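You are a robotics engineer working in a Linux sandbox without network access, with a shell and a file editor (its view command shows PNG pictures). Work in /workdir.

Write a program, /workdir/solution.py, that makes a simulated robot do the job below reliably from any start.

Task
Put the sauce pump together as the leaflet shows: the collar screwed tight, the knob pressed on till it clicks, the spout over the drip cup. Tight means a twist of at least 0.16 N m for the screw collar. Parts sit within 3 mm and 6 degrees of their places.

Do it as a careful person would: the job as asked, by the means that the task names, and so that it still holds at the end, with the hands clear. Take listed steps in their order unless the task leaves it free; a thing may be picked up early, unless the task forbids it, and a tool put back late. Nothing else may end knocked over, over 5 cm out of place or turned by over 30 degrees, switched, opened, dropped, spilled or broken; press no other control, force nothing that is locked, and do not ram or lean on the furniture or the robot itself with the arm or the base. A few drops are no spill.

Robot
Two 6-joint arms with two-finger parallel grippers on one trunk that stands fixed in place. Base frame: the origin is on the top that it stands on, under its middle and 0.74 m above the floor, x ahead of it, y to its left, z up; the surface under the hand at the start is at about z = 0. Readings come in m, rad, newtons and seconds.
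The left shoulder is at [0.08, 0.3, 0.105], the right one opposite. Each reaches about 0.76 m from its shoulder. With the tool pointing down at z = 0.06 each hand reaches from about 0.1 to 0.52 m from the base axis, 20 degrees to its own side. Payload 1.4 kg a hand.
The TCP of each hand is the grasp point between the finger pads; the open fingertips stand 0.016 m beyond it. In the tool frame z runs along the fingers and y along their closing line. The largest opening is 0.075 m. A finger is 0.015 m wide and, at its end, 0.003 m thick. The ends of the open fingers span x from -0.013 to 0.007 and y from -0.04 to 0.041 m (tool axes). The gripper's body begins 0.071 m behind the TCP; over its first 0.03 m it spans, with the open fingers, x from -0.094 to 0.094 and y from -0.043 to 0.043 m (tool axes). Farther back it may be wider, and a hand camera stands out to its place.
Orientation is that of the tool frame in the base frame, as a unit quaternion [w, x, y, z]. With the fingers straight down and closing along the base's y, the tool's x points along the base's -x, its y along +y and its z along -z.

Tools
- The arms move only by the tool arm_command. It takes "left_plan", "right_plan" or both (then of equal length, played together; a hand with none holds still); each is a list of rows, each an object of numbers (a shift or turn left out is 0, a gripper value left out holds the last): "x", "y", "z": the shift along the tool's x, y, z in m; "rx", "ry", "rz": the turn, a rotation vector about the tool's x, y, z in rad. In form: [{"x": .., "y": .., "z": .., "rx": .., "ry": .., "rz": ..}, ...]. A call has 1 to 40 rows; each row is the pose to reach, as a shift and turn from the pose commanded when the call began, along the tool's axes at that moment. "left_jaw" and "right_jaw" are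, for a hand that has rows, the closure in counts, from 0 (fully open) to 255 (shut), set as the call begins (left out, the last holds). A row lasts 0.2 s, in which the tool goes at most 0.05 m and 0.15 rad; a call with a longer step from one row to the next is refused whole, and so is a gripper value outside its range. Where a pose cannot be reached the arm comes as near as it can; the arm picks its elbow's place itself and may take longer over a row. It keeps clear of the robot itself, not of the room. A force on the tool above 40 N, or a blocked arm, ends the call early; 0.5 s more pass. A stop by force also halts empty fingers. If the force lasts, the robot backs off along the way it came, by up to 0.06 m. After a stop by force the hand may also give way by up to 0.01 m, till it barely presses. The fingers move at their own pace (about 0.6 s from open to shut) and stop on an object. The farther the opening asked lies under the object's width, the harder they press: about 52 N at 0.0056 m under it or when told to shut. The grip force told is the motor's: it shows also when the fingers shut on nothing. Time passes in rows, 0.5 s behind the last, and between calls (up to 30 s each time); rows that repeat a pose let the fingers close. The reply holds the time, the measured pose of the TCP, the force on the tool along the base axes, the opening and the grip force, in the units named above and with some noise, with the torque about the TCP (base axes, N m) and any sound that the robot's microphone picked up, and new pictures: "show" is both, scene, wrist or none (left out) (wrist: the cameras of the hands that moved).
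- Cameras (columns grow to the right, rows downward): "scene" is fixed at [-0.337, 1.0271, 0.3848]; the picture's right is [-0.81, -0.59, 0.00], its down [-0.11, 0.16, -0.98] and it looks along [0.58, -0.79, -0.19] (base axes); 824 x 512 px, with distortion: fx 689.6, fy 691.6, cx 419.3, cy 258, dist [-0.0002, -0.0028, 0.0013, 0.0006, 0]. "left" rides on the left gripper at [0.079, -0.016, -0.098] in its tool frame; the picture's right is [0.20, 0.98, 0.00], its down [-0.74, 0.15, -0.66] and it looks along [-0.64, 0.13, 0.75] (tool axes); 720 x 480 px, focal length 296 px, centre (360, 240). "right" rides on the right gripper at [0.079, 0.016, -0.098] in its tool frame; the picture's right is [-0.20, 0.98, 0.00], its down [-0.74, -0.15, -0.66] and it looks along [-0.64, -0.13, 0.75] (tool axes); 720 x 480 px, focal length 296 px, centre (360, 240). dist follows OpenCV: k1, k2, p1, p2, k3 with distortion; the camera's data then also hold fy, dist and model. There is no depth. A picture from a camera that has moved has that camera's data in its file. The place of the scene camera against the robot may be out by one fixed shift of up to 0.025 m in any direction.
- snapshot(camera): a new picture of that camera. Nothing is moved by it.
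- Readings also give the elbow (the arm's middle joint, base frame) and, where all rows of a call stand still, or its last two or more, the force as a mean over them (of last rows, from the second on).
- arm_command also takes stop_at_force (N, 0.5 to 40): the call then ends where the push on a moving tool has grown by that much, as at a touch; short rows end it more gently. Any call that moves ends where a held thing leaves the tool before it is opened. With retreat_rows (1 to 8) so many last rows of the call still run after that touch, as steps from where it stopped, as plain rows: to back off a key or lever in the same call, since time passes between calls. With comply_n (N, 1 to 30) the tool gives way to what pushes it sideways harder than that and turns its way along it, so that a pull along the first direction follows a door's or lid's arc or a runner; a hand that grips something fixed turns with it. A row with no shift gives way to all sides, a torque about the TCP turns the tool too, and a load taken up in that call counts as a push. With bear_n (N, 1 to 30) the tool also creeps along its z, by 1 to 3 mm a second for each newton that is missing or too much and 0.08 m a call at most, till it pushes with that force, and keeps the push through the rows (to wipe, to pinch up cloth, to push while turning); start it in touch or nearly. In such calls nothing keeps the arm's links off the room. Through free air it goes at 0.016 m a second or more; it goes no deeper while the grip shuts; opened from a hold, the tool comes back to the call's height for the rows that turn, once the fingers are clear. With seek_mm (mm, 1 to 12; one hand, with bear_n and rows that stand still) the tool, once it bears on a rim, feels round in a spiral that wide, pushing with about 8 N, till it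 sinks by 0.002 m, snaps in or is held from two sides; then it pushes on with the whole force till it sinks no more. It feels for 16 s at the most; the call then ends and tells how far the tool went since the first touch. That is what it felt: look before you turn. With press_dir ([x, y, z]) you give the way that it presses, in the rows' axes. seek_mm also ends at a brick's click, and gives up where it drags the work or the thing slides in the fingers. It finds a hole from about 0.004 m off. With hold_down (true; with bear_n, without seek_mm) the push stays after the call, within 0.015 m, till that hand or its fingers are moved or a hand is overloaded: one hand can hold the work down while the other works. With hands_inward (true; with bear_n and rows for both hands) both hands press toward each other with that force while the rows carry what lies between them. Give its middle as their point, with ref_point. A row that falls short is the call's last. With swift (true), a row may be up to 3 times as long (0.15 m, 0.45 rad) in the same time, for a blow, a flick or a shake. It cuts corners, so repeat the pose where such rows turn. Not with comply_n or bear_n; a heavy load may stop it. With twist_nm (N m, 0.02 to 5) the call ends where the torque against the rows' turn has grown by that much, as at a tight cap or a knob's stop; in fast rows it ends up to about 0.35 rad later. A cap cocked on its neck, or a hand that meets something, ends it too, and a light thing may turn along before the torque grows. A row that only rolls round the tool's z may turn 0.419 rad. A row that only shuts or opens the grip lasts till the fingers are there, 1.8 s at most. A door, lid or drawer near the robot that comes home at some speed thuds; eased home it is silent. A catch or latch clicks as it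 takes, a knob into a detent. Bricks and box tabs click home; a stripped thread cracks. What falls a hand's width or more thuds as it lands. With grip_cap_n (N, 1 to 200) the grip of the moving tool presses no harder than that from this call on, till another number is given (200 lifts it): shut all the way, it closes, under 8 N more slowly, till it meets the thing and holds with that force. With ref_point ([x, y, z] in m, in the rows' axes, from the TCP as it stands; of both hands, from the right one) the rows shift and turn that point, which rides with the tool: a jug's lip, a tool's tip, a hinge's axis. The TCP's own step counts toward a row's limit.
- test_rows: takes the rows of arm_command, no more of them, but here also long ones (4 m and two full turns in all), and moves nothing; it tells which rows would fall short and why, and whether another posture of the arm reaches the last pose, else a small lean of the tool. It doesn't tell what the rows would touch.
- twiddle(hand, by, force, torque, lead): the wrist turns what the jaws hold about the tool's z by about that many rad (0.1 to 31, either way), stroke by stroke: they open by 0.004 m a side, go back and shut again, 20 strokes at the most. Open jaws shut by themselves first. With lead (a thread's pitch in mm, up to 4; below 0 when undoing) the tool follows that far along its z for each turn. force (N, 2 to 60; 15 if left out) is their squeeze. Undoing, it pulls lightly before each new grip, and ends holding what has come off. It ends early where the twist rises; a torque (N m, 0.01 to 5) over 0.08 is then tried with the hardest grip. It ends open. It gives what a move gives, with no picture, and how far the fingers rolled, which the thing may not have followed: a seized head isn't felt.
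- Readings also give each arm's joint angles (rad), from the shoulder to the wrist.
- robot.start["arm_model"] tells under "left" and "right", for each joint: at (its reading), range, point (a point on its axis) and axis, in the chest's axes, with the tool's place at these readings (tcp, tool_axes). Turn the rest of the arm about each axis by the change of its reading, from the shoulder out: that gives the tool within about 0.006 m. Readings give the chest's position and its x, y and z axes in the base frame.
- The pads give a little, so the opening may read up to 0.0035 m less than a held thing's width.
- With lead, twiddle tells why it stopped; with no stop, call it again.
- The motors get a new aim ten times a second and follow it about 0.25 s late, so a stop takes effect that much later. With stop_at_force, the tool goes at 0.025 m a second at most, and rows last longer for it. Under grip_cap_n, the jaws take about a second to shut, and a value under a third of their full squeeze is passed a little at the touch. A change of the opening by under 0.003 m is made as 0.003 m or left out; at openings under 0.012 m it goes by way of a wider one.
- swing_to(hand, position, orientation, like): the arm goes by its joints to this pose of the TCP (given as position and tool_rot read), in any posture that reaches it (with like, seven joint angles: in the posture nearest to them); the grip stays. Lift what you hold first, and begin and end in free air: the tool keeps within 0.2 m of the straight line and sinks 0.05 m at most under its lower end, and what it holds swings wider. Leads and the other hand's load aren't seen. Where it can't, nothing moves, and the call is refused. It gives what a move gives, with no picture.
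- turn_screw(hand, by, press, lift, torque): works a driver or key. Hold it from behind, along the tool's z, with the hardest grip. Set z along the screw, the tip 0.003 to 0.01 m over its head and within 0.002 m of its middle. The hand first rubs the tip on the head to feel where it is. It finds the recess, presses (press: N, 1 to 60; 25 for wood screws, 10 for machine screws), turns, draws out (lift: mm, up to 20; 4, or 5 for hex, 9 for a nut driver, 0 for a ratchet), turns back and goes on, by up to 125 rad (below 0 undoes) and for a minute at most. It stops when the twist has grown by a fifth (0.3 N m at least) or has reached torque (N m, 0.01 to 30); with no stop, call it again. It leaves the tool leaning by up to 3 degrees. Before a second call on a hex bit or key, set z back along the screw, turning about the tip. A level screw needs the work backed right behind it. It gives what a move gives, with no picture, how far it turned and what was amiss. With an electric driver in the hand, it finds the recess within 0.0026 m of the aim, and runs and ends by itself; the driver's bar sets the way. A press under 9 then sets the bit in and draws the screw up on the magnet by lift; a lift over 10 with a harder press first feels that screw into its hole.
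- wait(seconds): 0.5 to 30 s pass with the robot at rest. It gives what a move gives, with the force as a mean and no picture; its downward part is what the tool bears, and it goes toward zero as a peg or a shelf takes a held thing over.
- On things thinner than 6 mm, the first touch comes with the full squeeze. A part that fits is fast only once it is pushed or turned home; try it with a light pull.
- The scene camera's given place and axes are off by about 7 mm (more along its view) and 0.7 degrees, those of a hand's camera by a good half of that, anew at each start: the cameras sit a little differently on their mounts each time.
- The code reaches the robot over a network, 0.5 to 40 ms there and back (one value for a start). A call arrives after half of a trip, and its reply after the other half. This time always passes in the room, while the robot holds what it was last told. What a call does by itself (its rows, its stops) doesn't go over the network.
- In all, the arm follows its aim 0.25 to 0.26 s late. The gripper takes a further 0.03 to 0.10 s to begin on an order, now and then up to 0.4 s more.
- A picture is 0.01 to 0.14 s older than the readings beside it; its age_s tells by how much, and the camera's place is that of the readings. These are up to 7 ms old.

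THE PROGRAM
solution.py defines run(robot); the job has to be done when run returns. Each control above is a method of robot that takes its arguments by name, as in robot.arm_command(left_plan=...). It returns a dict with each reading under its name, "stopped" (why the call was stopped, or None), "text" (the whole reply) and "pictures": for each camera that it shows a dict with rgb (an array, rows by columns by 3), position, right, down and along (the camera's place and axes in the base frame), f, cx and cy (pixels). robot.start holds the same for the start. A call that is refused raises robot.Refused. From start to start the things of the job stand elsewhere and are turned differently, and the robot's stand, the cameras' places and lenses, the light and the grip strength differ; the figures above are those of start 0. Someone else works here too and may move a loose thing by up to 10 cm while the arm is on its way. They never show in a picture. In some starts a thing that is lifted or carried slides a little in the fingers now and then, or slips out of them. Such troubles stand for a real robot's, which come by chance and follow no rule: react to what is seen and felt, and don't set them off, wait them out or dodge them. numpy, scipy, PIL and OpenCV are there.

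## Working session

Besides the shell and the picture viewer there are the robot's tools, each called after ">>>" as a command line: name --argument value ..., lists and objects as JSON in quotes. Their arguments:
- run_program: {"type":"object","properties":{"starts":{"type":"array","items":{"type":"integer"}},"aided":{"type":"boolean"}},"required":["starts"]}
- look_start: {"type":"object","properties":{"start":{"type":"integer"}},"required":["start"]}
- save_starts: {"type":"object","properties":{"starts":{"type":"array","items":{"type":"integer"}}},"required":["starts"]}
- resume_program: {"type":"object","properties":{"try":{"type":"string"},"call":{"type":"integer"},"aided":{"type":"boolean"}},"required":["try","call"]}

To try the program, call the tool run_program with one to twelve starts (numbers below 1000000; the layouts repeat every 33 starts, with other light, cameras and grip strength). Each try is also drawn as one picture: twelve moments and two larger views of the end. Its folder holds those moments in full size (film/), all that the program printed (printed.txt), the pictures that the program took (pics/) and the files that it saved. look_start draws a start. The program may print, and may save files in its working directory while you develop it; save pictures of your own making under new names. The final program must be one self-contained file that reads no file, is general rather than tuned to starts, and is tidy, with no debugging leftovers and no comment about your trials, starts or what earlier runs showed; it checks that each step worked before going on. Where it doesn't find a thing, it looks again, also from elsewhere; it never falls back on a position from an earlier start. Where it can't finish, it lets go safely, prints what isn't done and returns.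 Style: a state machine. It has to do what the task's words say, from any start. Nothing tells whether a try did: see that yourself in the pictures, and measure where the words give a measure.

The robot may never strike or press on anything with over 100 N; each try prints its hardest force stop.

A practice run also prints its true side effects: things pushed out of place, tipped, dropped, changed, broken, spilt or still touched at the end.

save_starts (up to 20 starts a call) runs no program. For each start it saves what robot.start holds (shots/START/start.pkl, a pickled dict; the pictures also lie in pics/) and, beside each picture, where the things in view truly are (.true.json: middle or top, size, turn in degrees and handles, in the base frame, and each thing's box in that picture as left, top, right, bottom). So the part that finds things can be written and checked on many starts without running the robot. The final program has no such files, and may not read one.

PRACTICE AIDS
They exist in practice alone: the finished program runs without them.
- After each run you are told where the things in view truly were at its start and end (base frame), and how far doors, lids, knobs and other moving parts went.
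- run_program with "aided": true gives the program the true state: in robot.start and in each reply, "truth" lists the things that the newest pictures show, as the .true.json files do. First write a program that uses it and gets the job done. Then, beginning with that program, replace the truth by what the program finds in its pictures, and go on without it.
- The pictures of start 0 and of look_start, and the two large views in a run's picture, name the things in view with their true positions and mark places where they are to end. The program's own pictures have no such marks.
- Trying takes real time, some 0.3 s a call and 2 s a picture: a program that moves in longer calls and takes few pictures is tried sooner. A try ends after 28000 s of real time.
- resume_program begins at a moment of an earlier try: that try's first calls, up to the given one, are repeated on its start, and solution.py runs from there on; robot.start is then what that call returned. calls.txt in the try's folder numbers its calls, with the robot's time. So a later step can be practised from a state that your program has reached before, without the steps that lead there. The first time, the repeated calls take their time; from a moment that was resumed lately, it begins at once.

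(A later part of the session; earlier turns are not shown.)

```bash
cd /workdir/runs; echo == 59; sed -n '/spring .* cost/,$p' 026_start59/dbg.txt | cut -c1-150 | head -50; echo == 60; grep -v "   to \|align\|seen " 026_start60/dbg.txt | cut -c1-150 | grep -v "^[0-9]* #" | tail -60
```

```text
== 59
  spring right cost 0.8 tilt 15 relay False
415 #300 approach
   align [ 0.43 -1.65 -1.86] 0.4 hol0.42/156 spo0.21/183 spr0.22/435 rin0.38/98
   align [1.55 1.25 0.43] 0.5 hol0.42/143 spo0.18/170 spr0.21/440 rin0.34/92
   align [-1.32  0.57 -2.27] 0.4 hol0.41/179 spo0.20/187 spr0.23/442 rin0.33/99 turn 0.22/444 1 v766
   align [ 1.13 -0.1   1.45] 0.7 hol0.44/138 spo0.19/183 spr0.21/435 rin0.33/102 turn 0.23/442 0 v839
432 #312 grasp
   at grip [-0.53  0.93 -1.05] [0.06 0.11 0.47] hol0.44/191 spo0.29/88 spr0.28/546
   opening 23.0 of 22.6 10.0
437 #315 lift
   held [ 1.45  0.08  2.69  0.02 -0.45 -1.64] spr0.29/477 hol0.43/175 spo0.23/126 turn 0.29/481 -2 v902 hold 0.27/0.27
439 #317 carry
Trouble in 'carry' with the spring: stopped in row 9 (right hand): the held thing left the tool; the commanded pose is now the measured one
443 #319 take_up
444 #320 back_away
448 #323 resume
448 #323 find_again
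  found spring [19.39 -2.64 11.08] [387.36 -85.46  11.08] [ 0.51  0.86 -0.  ]
470 #341 resume
470 #341 choose
  spring left cost 5.4 tilt 30 relay False
470 #342 approach
Trouble in 'approach' with the spring: the spring is not where it was
495 #351 back_away
497 #352 resume
497 #352 find_again
504 #358 resume
504 #358 choose
  spring left cost 5.6 tilt 30 relay False
504 #359 approach
Trouble in 'approach' with the spring: the spring is not where it was
518 #364 back_away
521 #365 resume
521 #365 find_again
528 #371 resume
528 #371 choose
  spring left cost 5.9 tilt 30 relay False
528 #372 approach
Trouble in 'approach' with the spring: the spring is not where it was
546 #377 back_away
548 #378 resume
548 #378 find_again
  found spring [-1.1  -3.73 11.13] [386.97 -83.48  11.13] [-0.51 -0.86  0.  ]
575 #397 resume
575 #397 choose
  spring left cost 5.3 tilt 30 relay False
575 #398 approach
Trouble in 'approach' with the spring: the spring is not where it was
602 #406 back_away
604 #407 resume
== 60
Trouble in 'grasp' with the cup: the fingers did not shut on it
  missing []
  cup left cost 1.2 tilt 15 relay False
   at grip [-0.77  2.18 -1.27] [-0.59  0.08 -0.03] bar0.43/68 plu0.54/47 cup0.50/175
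   at grip [ 1.77 -4.37  0.65] [ 0.62  0.06 -0.23] bar0.38/78 plu0.57/71 cup0.60/176
   at grip [-0.82  1.81 -0.01] [-0.46 -0.34  0.17] bar0.42/74 plu0.56/59 cup0.51/178
   opening 57.3 of 58.0 28.8
   held [-0.13 -0.36 -0.2  -0.17  0.39  0.56] cup0.55/138 bar0.50/99 plu0.66/99 hold 0.63/0.64
Trouble in 'carry' with the cup: stopped in row 5 (left hand): the held thing left the tool; the commanded pose is now the measured one
   examined -0.02/0.17 [-22.9    1.78  15.74   2.08  25.05  -4.83]
Trouble in 'carry' with the cup: it has slipped out of the fingers
  found cup [-183.37 -156.26   27.73] [55.65 29.15 27.73] [ 0.92 -0.39 -0.02]
Trouble in 'choose' with the cup: no hand can bring it in
  missing []
  cup left cost 0.6 tilt 2 relay False
   at grip [ 0.4  -1.3   1.13] [ 0.3   0.11 -0.42] jar0.43/34 cup0.67/180
   opening 57.3 of 58.0 28.7
   held [ 0.05  0.96 -1.04 -0.11 -0.21  0.7 ] cup0.56/142 jar0.41/55 hold 0.67/0.67
   seated [-0.15  0.33 -0.04  0.02 -0.04 -0.48] bas0.39/1038 hol0.53/305 lid0.49/181 bar0.43/44 plu0.63/108 cup0.52/175 spr0.45/71 
The cup is in place.
  jar left cost 1.1 tilt 15 relay False
   at grip [0.9  1.32 0.9 ] [-0.27  0.07  0.1 ] jar0.39/294
   opening 57.8 of 58.0 28.2
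   held [-0.05 -1.22 -1.22 -0.32 -0.07 -0.24] jar0.31/281 hold 0.30/0.30
   seated [-0.41  0.35  0.36 -0.16 -0.05  0.04] bas0.80/64 hol0.56/42 jar0.41/348 lid0.52/510 bal0.49/48 
The jar is in place.
  lid left cost 4.7 tilt 0 relay True
   at grip [-0.49 -0.3  -2.63] [ 0.22 -0.09 -0.13] bas0.29/246 jar0.60/26 lid0.64/479 bal0.56/54
   at grip [-0.1  -0.16  1.44] [ 0.11  0.09 -0.2 ] bas0.30/264 jar0.60/30 lid0.64/480 bal0.53/53
   opening 57.3 of 58.0 34.3
   held [-0.08 -0.04 -1.83  0.2   0.15  0.41] lid0.61/427 bas0.32/384 jar0.72/45 bal0.56/52 hold 0.76/0.76
  lid left cost 1.5 tilt 7 relay False
   at grip [-0.91 -0.29 -1.93] [ 0.1  -0.35  0.01] bas0.51/120 lid0.58/458 bar0.79/23 plu0.48/18
   at grip [0.6  0.76 1.23] [-0.12  0.08  0.18] bas0.30/172 lid0.60/445 bar0.76/28 plu0.44/28
   opening 57.3 of 58.0 34.4
   held [ 0.09 -0.8  -1.43 -0.04  0.18 -0.2 ] lid0.66/403 bas0.32/193 bar0.68/43 plu0.49/69 hold 0.84/0.85
   seated [ 0.51 -0.11 -0.24  0.21  0.01  0.21] bas0.61/116 hol0.44/116 jar0.70/37 lid0.58/428 bar0.31/13 bal0.59/36 
The lid is in place.
  barrel left cost 1.4 tilt 23 relay False
   at grip [-0.23 -0.04 -0.06] [-0.28 -0.34 -0.05] bar0.46/393
   opening 46.0 of 48.0 46.1
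   held [ 0.99  0.13  0.49  0.14 -0.32  0.42] bar0.47/354 hold 0.43/0.45
   seated [-0.62  0.45  0.09  0.26 -0.01  0.  ] bas0.73/45 lid0.76/218 bar0.37/260 
The barrel is in place.
  ball left cost 2.4 tilt 22 relay False
   at grip [-0.45  1.39 -0.36] [-0.06  0.09  0.01] bas0.48/481 jar0.74/35 plu0.64/77 cup0.59/8 bal0.60/54
   opening 15.0 of 15.6 17.8
   held [ 0.53  0.36  0.54 -0.14  0.32 -0.24] bal0.79/23 bas0.45/580 jar0.77/53 plu0.69/114 cup0.48/34 hold 0.60/0.66
   seated [ 3.86 -0.05  3.25  0.01  1.1   0.  ] bas0.47/182 lid0.75/180 bar0.55/226 cup0.41/13 bal0.36/36 thud
Trouble in 'check' with the ball: it does not sit right
Trouble in 'choose' with the ball: no hand can bring it in
  missing []
Trouble in 'choose' with the ball: no hand can bring it in
  missing []
Trouble in 'choose' with the ball: no hand can bring it in
  missing []
Trouble in 'choose' with the ball: no hand can bring it in
  missing []
Trouble in 'choose' with the ball: no hand can bring it in
Not done: ball, spring, plunger, collar, ring, knob, spout
```

```bash
cd /workdir/runs; echo == 61; sed -n '/lid .* cost/,$p' 026_start61/dbg.txt | cut -c1-150 | grep -v "^[0-9]* #" | head -40; echo == 63; grep -v "   to \|align\|seen " 026_start63/dbg.txt | cut -c1-150 | tail -32; head -8 026_start63/dbg.txt
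```

```text
== 61
  lid right cost 2.2 tilt 7 relay False
Trouble in 'approach' with the lid: out of reach
  lid right cost 2.1 tilt 7 relay False
Trouble in 'approach' with the lid: out of reach
  lid left cost 8.3 tilt 38 relay True
   align [-0.21 -0.36  0.74] 0.4 lid0.42/329
Trouble in 'approach' with the lid: the robot would not take it in this way
  lid right cost 2.1 tilt 7 relay False
Trouble in 'approach' with the lid: out of reach
  lid left cost 7.8 tilt 38 relay True
Trouble in 'approach' with the lid: out of reach
  lid right cost 2.1 tilt 7 relay False
Trouble in 'approach' with the lid: out of reach
  lid left cost 7.8 tilt 38 relay True
   align [ 0.43 -0.22  2.38] 0.3 lid0.43/333
Trouble in 'approach' with the lid: the robot would not take it in this way
  lid right cost 2.1 tilt 7 relay False
Trouble in 'approach' with the lid: out of reach
  lid left cost 7.7 tilt 30 relay True
   align [-0.86 -0.04  1.59] 0.4 lid0.43/403
   align [-0.38  0.02 -0.32] 0.1 lid0.43/402
Trouble in 'approach' with the lid: the robot would not take it in this way
  lid right cost 2.1 tilt 7 relay False
Trouble in 'approach' with the lid: out of reach
  lid left cost 7.8 tilt 38 relay True
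Trouble in 'approach' with the lid: out of reach
  lid right cost 2.1 tilt 7 relay False
Trouble in 'approach' with the lid: out of reach
  lid left cost 7.8 tilt 38 relay True
Trouble in 'approach' with the lid: out of reach
  lid right cost 2.2 tilt 7 relay False
Trouble in 'approach' with the lid: out of reach
Not done: lid, barrel, ball, spring, plunger, collar, ring, knob, spout
== 63
409 #289 lift
   held [-0.21  0.6   0.93  0.25  0.42  0.05] bar0.37/354 bas0.32/176 cup0.44/19 hold 0.36/0.37
411 #291 carry
416 #294 insert
448 #313 release
453 #316 check
   seated [-0.02 -0.05 -0.02  0.29  0.16  0.  ] bas0.78/48 lid0.61/220 bar0.33/257 
The barrel is in place.
453 #317 resume
453 #317 choose
Trouble in 'choose' with the ball: no hand can bring it in
453 #317 survey
  missing []
506 #377 resume
506 #377 choose
Trouble in 'choose' with the ball: no hand can bring it in
506 #377 survey
  missing []
577 #446 resume
577 #446 choose
Trouble in 'choose' with the ball: no hand can bring it in
577 #446 survey
  missing ['ball']
628 #503 resume
Trouble in 'resume' with the ball: it is not found
628 #503 survey
  missing ['ball']
696 #569 resume
Trouble in 'resume' with the ball: it is not found
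696 #569 give_up
696 #569 finish
Not done: ball, spring, plunger, collar, ring, knob, spout
0 #0 begin
6 #4 survey
  missing []
79 #82 resume
79 #82 choose
  cup right cost 1.1 tilt 7 relay False
79 #82 approach
Trouble in 'approach' with the cup: the cup is not where it was
```

```bash
cd /workdir/dev; ls; wc -l src/*; cat src/j_hands.py
```

```text
__pycache__
ba0.py
base0.py
cal10.pkl
cal2.py
cal_008_start0.pkl
cal_008_start10.pkl
cal_008_start3.pkl
cams10.pkl
devrun.py
dims.py
ed.py
expl.py
fba.pkl
fba.py
fing.py
fit2_a.pkl
fit2_b.pkl
hand0.py
hand1.py
hooks.py
hooks_bak.py
kin0.py
kin1.py
lag.py
lag2.py
lag3.py
lag4.py
layouts.pkl
loc.pkl
loc.py
logs.py
mba.py
mba1.pkl
mba2.pkl
mba2.py
mba3.pkl
mba3.py
mba4.pkl
mba4.py
mk.py
old_sol.py
pics.py
refit.py
rep.py
replay.py
rough.pkl
rough.py
seg.sh
selfc.py
show.py
smoke.py
sol.py
src
src_019
src_019b
src_020
src_022
src_023
src_024
src_025
src_026
surv.py
t1.py
t2.py
t_bias.py
t_cal.py
t_coil.py
t_col.py
t_cover.py
t_cover2.py
t_ends.py
t_err.py
t_fall.py
t_fit.py
t_fit2.py
t_flip.py
t_gate.py
t_helix.py
t_hold.py
t_key.py
t_meet.py
t_meet2.py
t_meet3.py
t_plan.py
t_rival.py
t_route.py
t_s2.py
t_s3.py
t_search.py
t_seat.py
t_self.py
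t_slide.py
t_spr.py
t_trace.py
t_true.py
t_turn.py
t_turn2.py
t_v.py
t_why.py
t_why2.py
th10.pkl
touch.py
x.py
x2.py
   172 src/a_geometry.py
   118 src/b_shape.py
   252 src/c_models.py
   124 src/d_picture.py
   448 src/e_belief.py
   325 src/f_search.py
   148 src/g_driver.py
   165 src/h_room.py
   370 src/i_planner.py
   277 src/j_hands.py
   471 src/k_job.py
  2870 total
# ---------------------------------------------------------------------------
# Hands: travelling, looking, and bringing the tool to a pose by eye.
# ---------------------------------------------------------------------------

BACK_OFF = np.array([6, 7, 9, 12, 8, 12]) * 1e-3
NO_WRENCH = np.zeros(6)
EMPTY = 3 * MM
WARINESS = 0.62
LOOKOUTS = [(bearing, *ring, roll) for bearing in range(-90, 91, 12) for roll in (-90, -45, 0, 45, 90)
            for ring in ((0.22, 0.225, 18), (0.25, 0.27, 28), (0.31, 0.23, 23), (0.36, 0.26, 32), (0.43, 0.24, 35))]
PARKS = [(bearing, *ring) for bearing in range(-30, 91, 10) for ring in ((0.2, 0.26, 27), (0.27, 0.28, 31))]


def push(force, point):
    """The wrench of a force that acts at a point."""
    return np.r_[force, np.cross(point, force)]


class Hands:
    def __init__(self, robot):
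        self.belief = Belief(robot.start)
        self.driver, self.room = Driver(robot, self.belief), Room(self.belief)
        self.picture, self.wariness = None, WARINESS
        self.lenses = {arm: Picture(robot.start["pictures"][side], arm) for side, arm in self.belief.arms.items()}

    def clear(self, arm, postures, opening, least):
        """Which postures are in easy reach and at some distance from everything."""
        fine = arm.ease(postures) > 0.03
        fine[fine] = self.room.clearances(arm, postures[fine], opening, self.belief.held(arm)).min(0) > least
        return fine

    def travel(self, arm, goal, opening=None, back_off=None):
        """Go to a posture by a clear way, if need be by way of a small step back from it."""
        if arm.room(goal) < 0:
            raise NoWay("out of reach")
        ending = [] if back_off is None else [goal]
        routes = self.room.routes(arm, goal + back_off if ending else goal, max(arm.opening, opening or 0))
        for route in itertools.islice(routes, 6):
            if self.driver.allows(arm, route + ending):
                self.driver.follow(arm, route + ending, pause=bool(ending), opening=opening)
                return
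        raise NoWay("no clear way")

    def slide(self, arm, tool, wrench=None, speed=0.03, **options):
        """Bring the tool straight to a pose."""
        count = int(np.linalg.norm(step_between(arm.world(), tool) * [1, 1, 1, 0.1, 0.1, 0.1]) / 0.008) + 1
        self.driver.follow(arm, arm.joints_for(between(arm.world(), tool, count)), speed / 0.21, wrench, **options)

    def rise(self, arm):
        """Leave a place about which nothing is known, upward and leaning outward as the height needs."""
        tool = arm.world()
        across = about(EZ, outward(arm, tool[:3, 3]))[:, 1]
        tools = [pose(tool[:3, 3] + up * EZ, turn(-lean * DEG * across) @ tool[:3, :3])
                 for up, lean in ((0.025, 3), (0.05, 9), (0.085, 17), (0.12, 25))]
        self.driver.follow(arm, arm.joints_for(np.array(tools)))
        self.driver.pin(arm)

    def shift(self, arm, way, speed=0.05, lean=0.0, **options):
        """Shift the tool straight along a way, as far as the arm can follow. It may lean outward for that."""
        start, postures = arm.world(), []
        across, least = about(EZ, outward(arm, start[:3, 3]))[:, 1], min(0.01, arm.room(arm.joints()) - 0.003)
        for part in np.arange(1, 13) / 12:
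            q = arm.joints_for(pose(start[:3, 3] + part * way, about(across, -np.linspace(0, part * lean, 9)) @ start[:3, :3]))
            if not (arm.room(q) > least).any():
                break
            postures.append(q[np.argmax(arm.room(q) > least)])
        if postures:
            self.driver.follow(arm, postures, speed / 0.21, **options)

    def back_out(self, arm):
        """Draw the open fingers back along themselves or else, if the robot will not, upward."""
        try:
            self.shift(arm, -STANDOFF * arm.world()[:3, 2], lean=20 * DEG)
        except Stopped:
            self.shift(arm, STANDOFF * EZ, lean=20 * DEG)
        self.driver.pin(arm)

    def open(self, arm, width, opening):
        """Open the fingers round a part of some width, without wedging them."""
        self.driver.stay(arm, 3, opening=opening)
        if arm.opening < opening - 4 * MM:
            self.driver.stay(arm, 3)
        if arm.opening < opening - 4 * MM:
            self.driver.stay(arm, 3, opening=max(arm.opening - 4 * MM, width + 3 * MM))

    def make_way(self, arm, tool):
        """Park the other arm where it is well clear of this one's work at some pose."""
        other, q = self.belief.other(arm), arm.joints_for(tool)
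        if arm.room(q) < 0:
            raise NoWay("out of reach")
        ends = [self.room.raised(arm, end)[::4] for end in (arm.joints(), q)]
        centres, radii = self.room.balls(arm, np.concatenate([*ends, np.linspace(ends[0][-1], ends[1][-1], 6)]), WIDEST)
        parks = np.array([other.joints()] + [ring_posture(other, *park) for park in PARKS])
        parks = parks[np.r_[True, self.clear(other, parks[1:], other.opening, MARGIN)]]
        gaps = np.array([apart(centres, padded(radii), *self.room.balls(other, q[None], other.opening), 9 * MM).min()
                         for q in parks])
        merits = np.minimum(gaps, 0.12) - 0.01 * np.abs(parks - parks[0]).max(1) + 0.015 * (np.arange(len(parks)) == 0)
        if merits.argmax():
            self.travel(other, parks[merits.argmax()])

    def park(self, arm):
        """Draw a hand back to a place near its own foot that is well clear of all things."""
        parks = np.array([ring_posture(arm, *park) for park in PARKS])
        parks = parks[self.clear(arm, parks, arm.opening, MARGIN)]
        places = np.array([middle_of(body) for body in self.belief.known() if body.name != "leaflet"]).reshape(-1, 3)
        gaps = np.linalg.norm(arm.tool_at(parks)[:, None, :3, 3] - places, axis=2).min(1, initial=0.25)
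        for k in np.argsort(0.02 * np.abs(parks - arm.joints()).max(1) - gaps)[:5]:
            with contextlib.suppress(NoWay):
                return self.travel(arm, parks[k])

    def sights(self, arm, postures, points):
        """How much of some points the camera would see from each posture."""
        lens, local = self.lenses[arm], moved(inverse(arm.camera_at(postures)), points)
        pixels = lens.project(local)
        columns, rows = np.moveaxis(np.clip(pixels, 0, lens.size - 1).astype(int), -1, 0)
        return ((local[..., 2] > 0.05) & lens.inside(pixels, 15) & (lens.hand[rows, columns] == 0)).mean(1)

    def look(self, arm, *wanted):
        """Take a picture and learn from the things near by; the wanted ones may have moved. Tells how all fit."""
        load, fits = self.belief.held(arm), {}
        if load is not None and arm.opening < EMPTY:
            raise Trouble("it has slipped out of the fingers")
        self.picture, eye = self.driver.picture(arm), arm.camera_at(arm.joints())[:3, 3]
        if load is None and arm.opening > WIDEST - MM:
            self.belief.observe_fingers(self.picture)
        for body in sorted(self.belief.known(), key=lambda each: (each is not load, -each.shape.reach)):
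            if body is load:
                self.belief.loosen(body, carried(body.pose, IN_FINGERS / 100))
                fits[body] = self.belief.fit(self.picture, body)
            elif body in wanted and not body.fast:
                leeway = resting_doubt(body.world(), 6, 6) if body.carrier is None else spread([2, 2, 4], 3)
                fits[body] = self.belief.fit(self.picture, body, leeway)
            elif body.name != "leaflet" and np.linalg.norm(middle_of(body) - eye) < 0.33:
                fits[body] = self.belief.fit(self.picture, body)
        self.last = " ".join(f"{b.name[:3]}{f.quality:.2f}/{f.count:.0f}" for b, f in fits.items() if f.count)  # dbg
        return fits

    def missing(self):
        """The loose things that have twice not been where they were thought to be."""
        return [body for body in self.belief.known() if body.misses >= 2 and body.root() is body and not isinstance(body.carrier, Arm)]

    def watch(self, arm, body):
        """Look, and make sure that a thing, its loose neighbours and the load are where they are thought to be."""
        root, load = body.root(), self.belief.held(arm)
        fits = self.look(arm, body)
        if body.fallen and body.carrier is None and body.name in ("collar", "knob"):
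            if self.belief.prefer(self.picture, body, [pose(2 * body.shape.middle, about(EX, np.pi))]):
                raise Trouble("it lies the other way round")
        own = [fit for each, fit in fits.items() if each.root() is root]
        if root is not load and not any(fit.good for fit in own):
            if sum(fit.count for fit in own) < 15 + 60 * (root.name == "base"):
                raise NoWay(f"the {body.name} is out of sight from there")
            root.misses = 2
        if self.missing():
            raise Trouble(f"the {self.missing()[0].name} is not where it was")
        for each in dict.fromkeys((body, load)):
            if each and each.kind.mark and not isinstance(each.carrier, Body) and fits[each].count >= 12:
                if self.belief.find_turn(self.picture, each):
                    fit = self.belief.fit(self.picture, each)
                    self.last += f" turn {fit.quality:.2f}/{fit.count:.0f} {yaw_of(each.world()) / DEG:.0f} v{each.turn_votes.max():.0f}"  # dbg
        if load is not None and self.wariness > 0:
            _, own, best = rival_pose(self.picture, load)
            self.last += f" hold {own:.2f}/{best:.2f}"  # dbg
            if own < self.wariness * best:
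                print("   ", self.last)  # dbg
                raise Trouble("it seems to have slid in the fingers")

    def examine(self, arm):
        """Find how the load lies in the fingers, from pictures whose backgrounds differ and so drop out."""
        load, pictures = self.belief.held(arm), []
        postures = np.array([ring_posture(arm, *lookout) for lookout in LOOKOUTS if lookout[-1] == 0])
        postures = postures[self.clear(arm, postures, arm.opening, 0.035)]
        for q in sorted(postures, key=lambda each: np.abs(each - arm.joints()).sum()):
            if len(pictures) < 3 and all(abs(q[0] - arm.offsets[0] - each.reading[0]) > 0.3 for each in pictures):
                with contextlib.suppress(NoWay):
                    self.travel(arm, q)
                    pictures.append(self.driver.picture(arm))
        if pictures:
            pictures[-1].rgb = np.median([each.rgb for each in pictures], axis=0).astype(np.uint8)
            place, own, best = rival_pose(pictures[-1], load)
            print(f"   examined {own:.2f}/{best:.2f}", step_between(np.eye(4), place @ inverse(load.pose)) / np.repeat([MM, DEG], 3))  # dbg
            if best > 1.15 * own + 0.03:
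                load.pose = place
                self.belief.loosen(load, carried(place, IN_FINGERS / 9))
            else:
                self.wariness -= 0.25

    def look_round(self, place, reach, count, *wanted):
        """Look from several sides at what lies round a place; gives the fits after each picture."""
        points = np.array([place + reach * np.array([*way, 0]) for way in itertools.product((-0.7, 0, 0.7), repeat=2)])
        options, been = [], []
        for arm in self.belief.arms.values():
            if self.belief.held(arm) is None:
                postures = np.array([ring_posture(arm, *lookout) for lookout in LOOKOUTS])
                postures = postures[self.clear(arm, postures, arm.opening, MARGIN)]
                eyes = arm.camera_at(postures)[:, :3, 3]
                merits = self.sights(arm, postures, points) / np.linalg.norm(eyes - place, axis=1)
                options += zip(merits, itertools.repeat(arm), postures, eyes)
        for merit, arm, q, eye in sorted(options, key=lambda option: -option[0])[:150]:
            if len(been) < count and merit > 0 and all(np.linalg.norm(eye - other) > 0.07 for other in been):
                with contextlib.suppress(NoWay):
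                    self.travel(arm, q)
                    been.append(eye)
                    yield self.look(arm, *wanted)

    def look_down(self, arm, point):
        """Look at a point from straight above. Tells whether the hand can get there."""
        heading = outward(arm, point)
        rotations = np.array([tool_rotation(heading + aside * DEG, tilt * DEG) @ about(EX, lean * DEG) @ about(EZ, roll * DEG)
                              for aside, tilt, lean, roll in itertools.product(
                                  (-20, 0, 20), (5, 15, 25), (-30, -15, 0, 15, 30), (-110, -90, -70, 70, 90, 110))])
        postures = np.concatenate([arm.joints_for(pose((*point[:2], z) - rotations @ arm.mount[:3, 3], rotations))
                                   for z in (0.25, 0.28, 0.31)])
        postures = postures[self.clear(arm, postures, arm.opening, 0.015)]
        postures = postures[self.sights(arm, postures, point + 0.02 * np.r_[np.eye(3), -np.eye(3)]) == 1]
        for q in sorted(postures, key=lambda each: np.abs(each - arm.joints()).sum())[:6]:
            with contextlib.suppress(NoWay):
                self.travel(arm, q)
                self.look(arm)
                return True
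        return False

    def colours_in(self, barrel):
        """The share of each colour in the barrel's mouth, looked into from above by either hand."""
        for arm in sorted(self.belief.arms.values(), key=lambda each: each is not self.picture.arm):
            if self.look_down(arm, barrel.world()[:3, 3]):
                mouth = self.picture.cover(arm.camera_at(arm.joints()), [(MOUTH, barrel.world())]) > 0
                return {colour: (self.picture.colours[mouth] == k).mean() for k, colour in enumerate(COLOURS)}
        return None

    @staticmethod
    def back_off(arm, tool, way):
        """A small step of each joint, against the way it turns when the tool goes on from a pose."""
        change = arm.joints_for(shifted(tool, 0.01 * way)) - arm.joints_for(tool)
        return -np.where(np.abs(change) > 1e-3, np.sign(change), 1) * BACK_OFF

    def come_near(self, arm, tool, way, opening, body, above=0.0):
        """Go to a safe posture near a tool pose, with the hand over some height and a thing in sight."""
        goal, width = arm.joints_for(tool), opening or arm.opening
        postures = np.r_[self.room.raised(arm, goal),
                         arm.joints_for(np.array([shifted(tool, -back * way) for back in (0.015, 0.03, 0.05, 0.08)]))]
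        postures = postures[self.clear(arm, postures, width, 8 * MM)]
        if not len(postures):
            raise NoWay("no room to come near")
        gaps = self.room.clearances(arm, postures, width, self.belief.held(arm)).min(0)
        tools = arm.tool_at(postures)
        costs = (np.linalg.norm(tools[:, :3, 3] - tool[:3, 3], axis=1) + 0.1 * np.abs(postures - goal).max(1)
                 + 12 * (MARGIN - gaps).clip(0) + 3 * (above - tools[:, 2, 3]).clip(0)
                 - 0.2 * self.sights(arm, postures, moved(body.world(), body.kind.core)))
        for k in np.argsort(costs)[:4]:
            with contextlib.suppress(NoWay):
                return self.travel(arm, postures[k], opening, self.back_off(arm, tool, way))
        raise NoWay("no clear way")

    def align(self, arm, goal, way, body, tolerance):
        """Bring the tool to goal(), which may change with each look at a thing, ready to go on along a way.

        Each joint arrives turning as it will go on, so that its friction is the same each time.
        """
        back_off = self.back_off(arm, goal(), way)
        for attempt in range(7):
            q = arm.joints_for(goal())
            if np.abs(q - arm.joints()).max() > 0.08:
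                self.travel(arm, q, back_off=back_off)
            else:
                self.driver.follow(arm, [q + back_off, q], pause=True)
            self.watch(arm, body)
            point = body.pose[:3, 3] if body.carrier is arm else np.zeros(3)
            miss = moved(arm.world(), point[None])[0] - moved(goal(), point[None])[0]
            aside, askew = np.linalg.norm(np.cross(miss, way)), np.linalg.norm(step_between(arm.world(), goal())[3:])
            print(f"   align {miss / MM} {askew / DEG:.1f}", self.last)  # dbg
            if max(aside / tolerance, askew / (1.2 * DEG)) < 1 + attempt / 4:
                return
            if attempt > 1 and aside > 6 * MM:
                raise Trouble("the hand does not get there")
```

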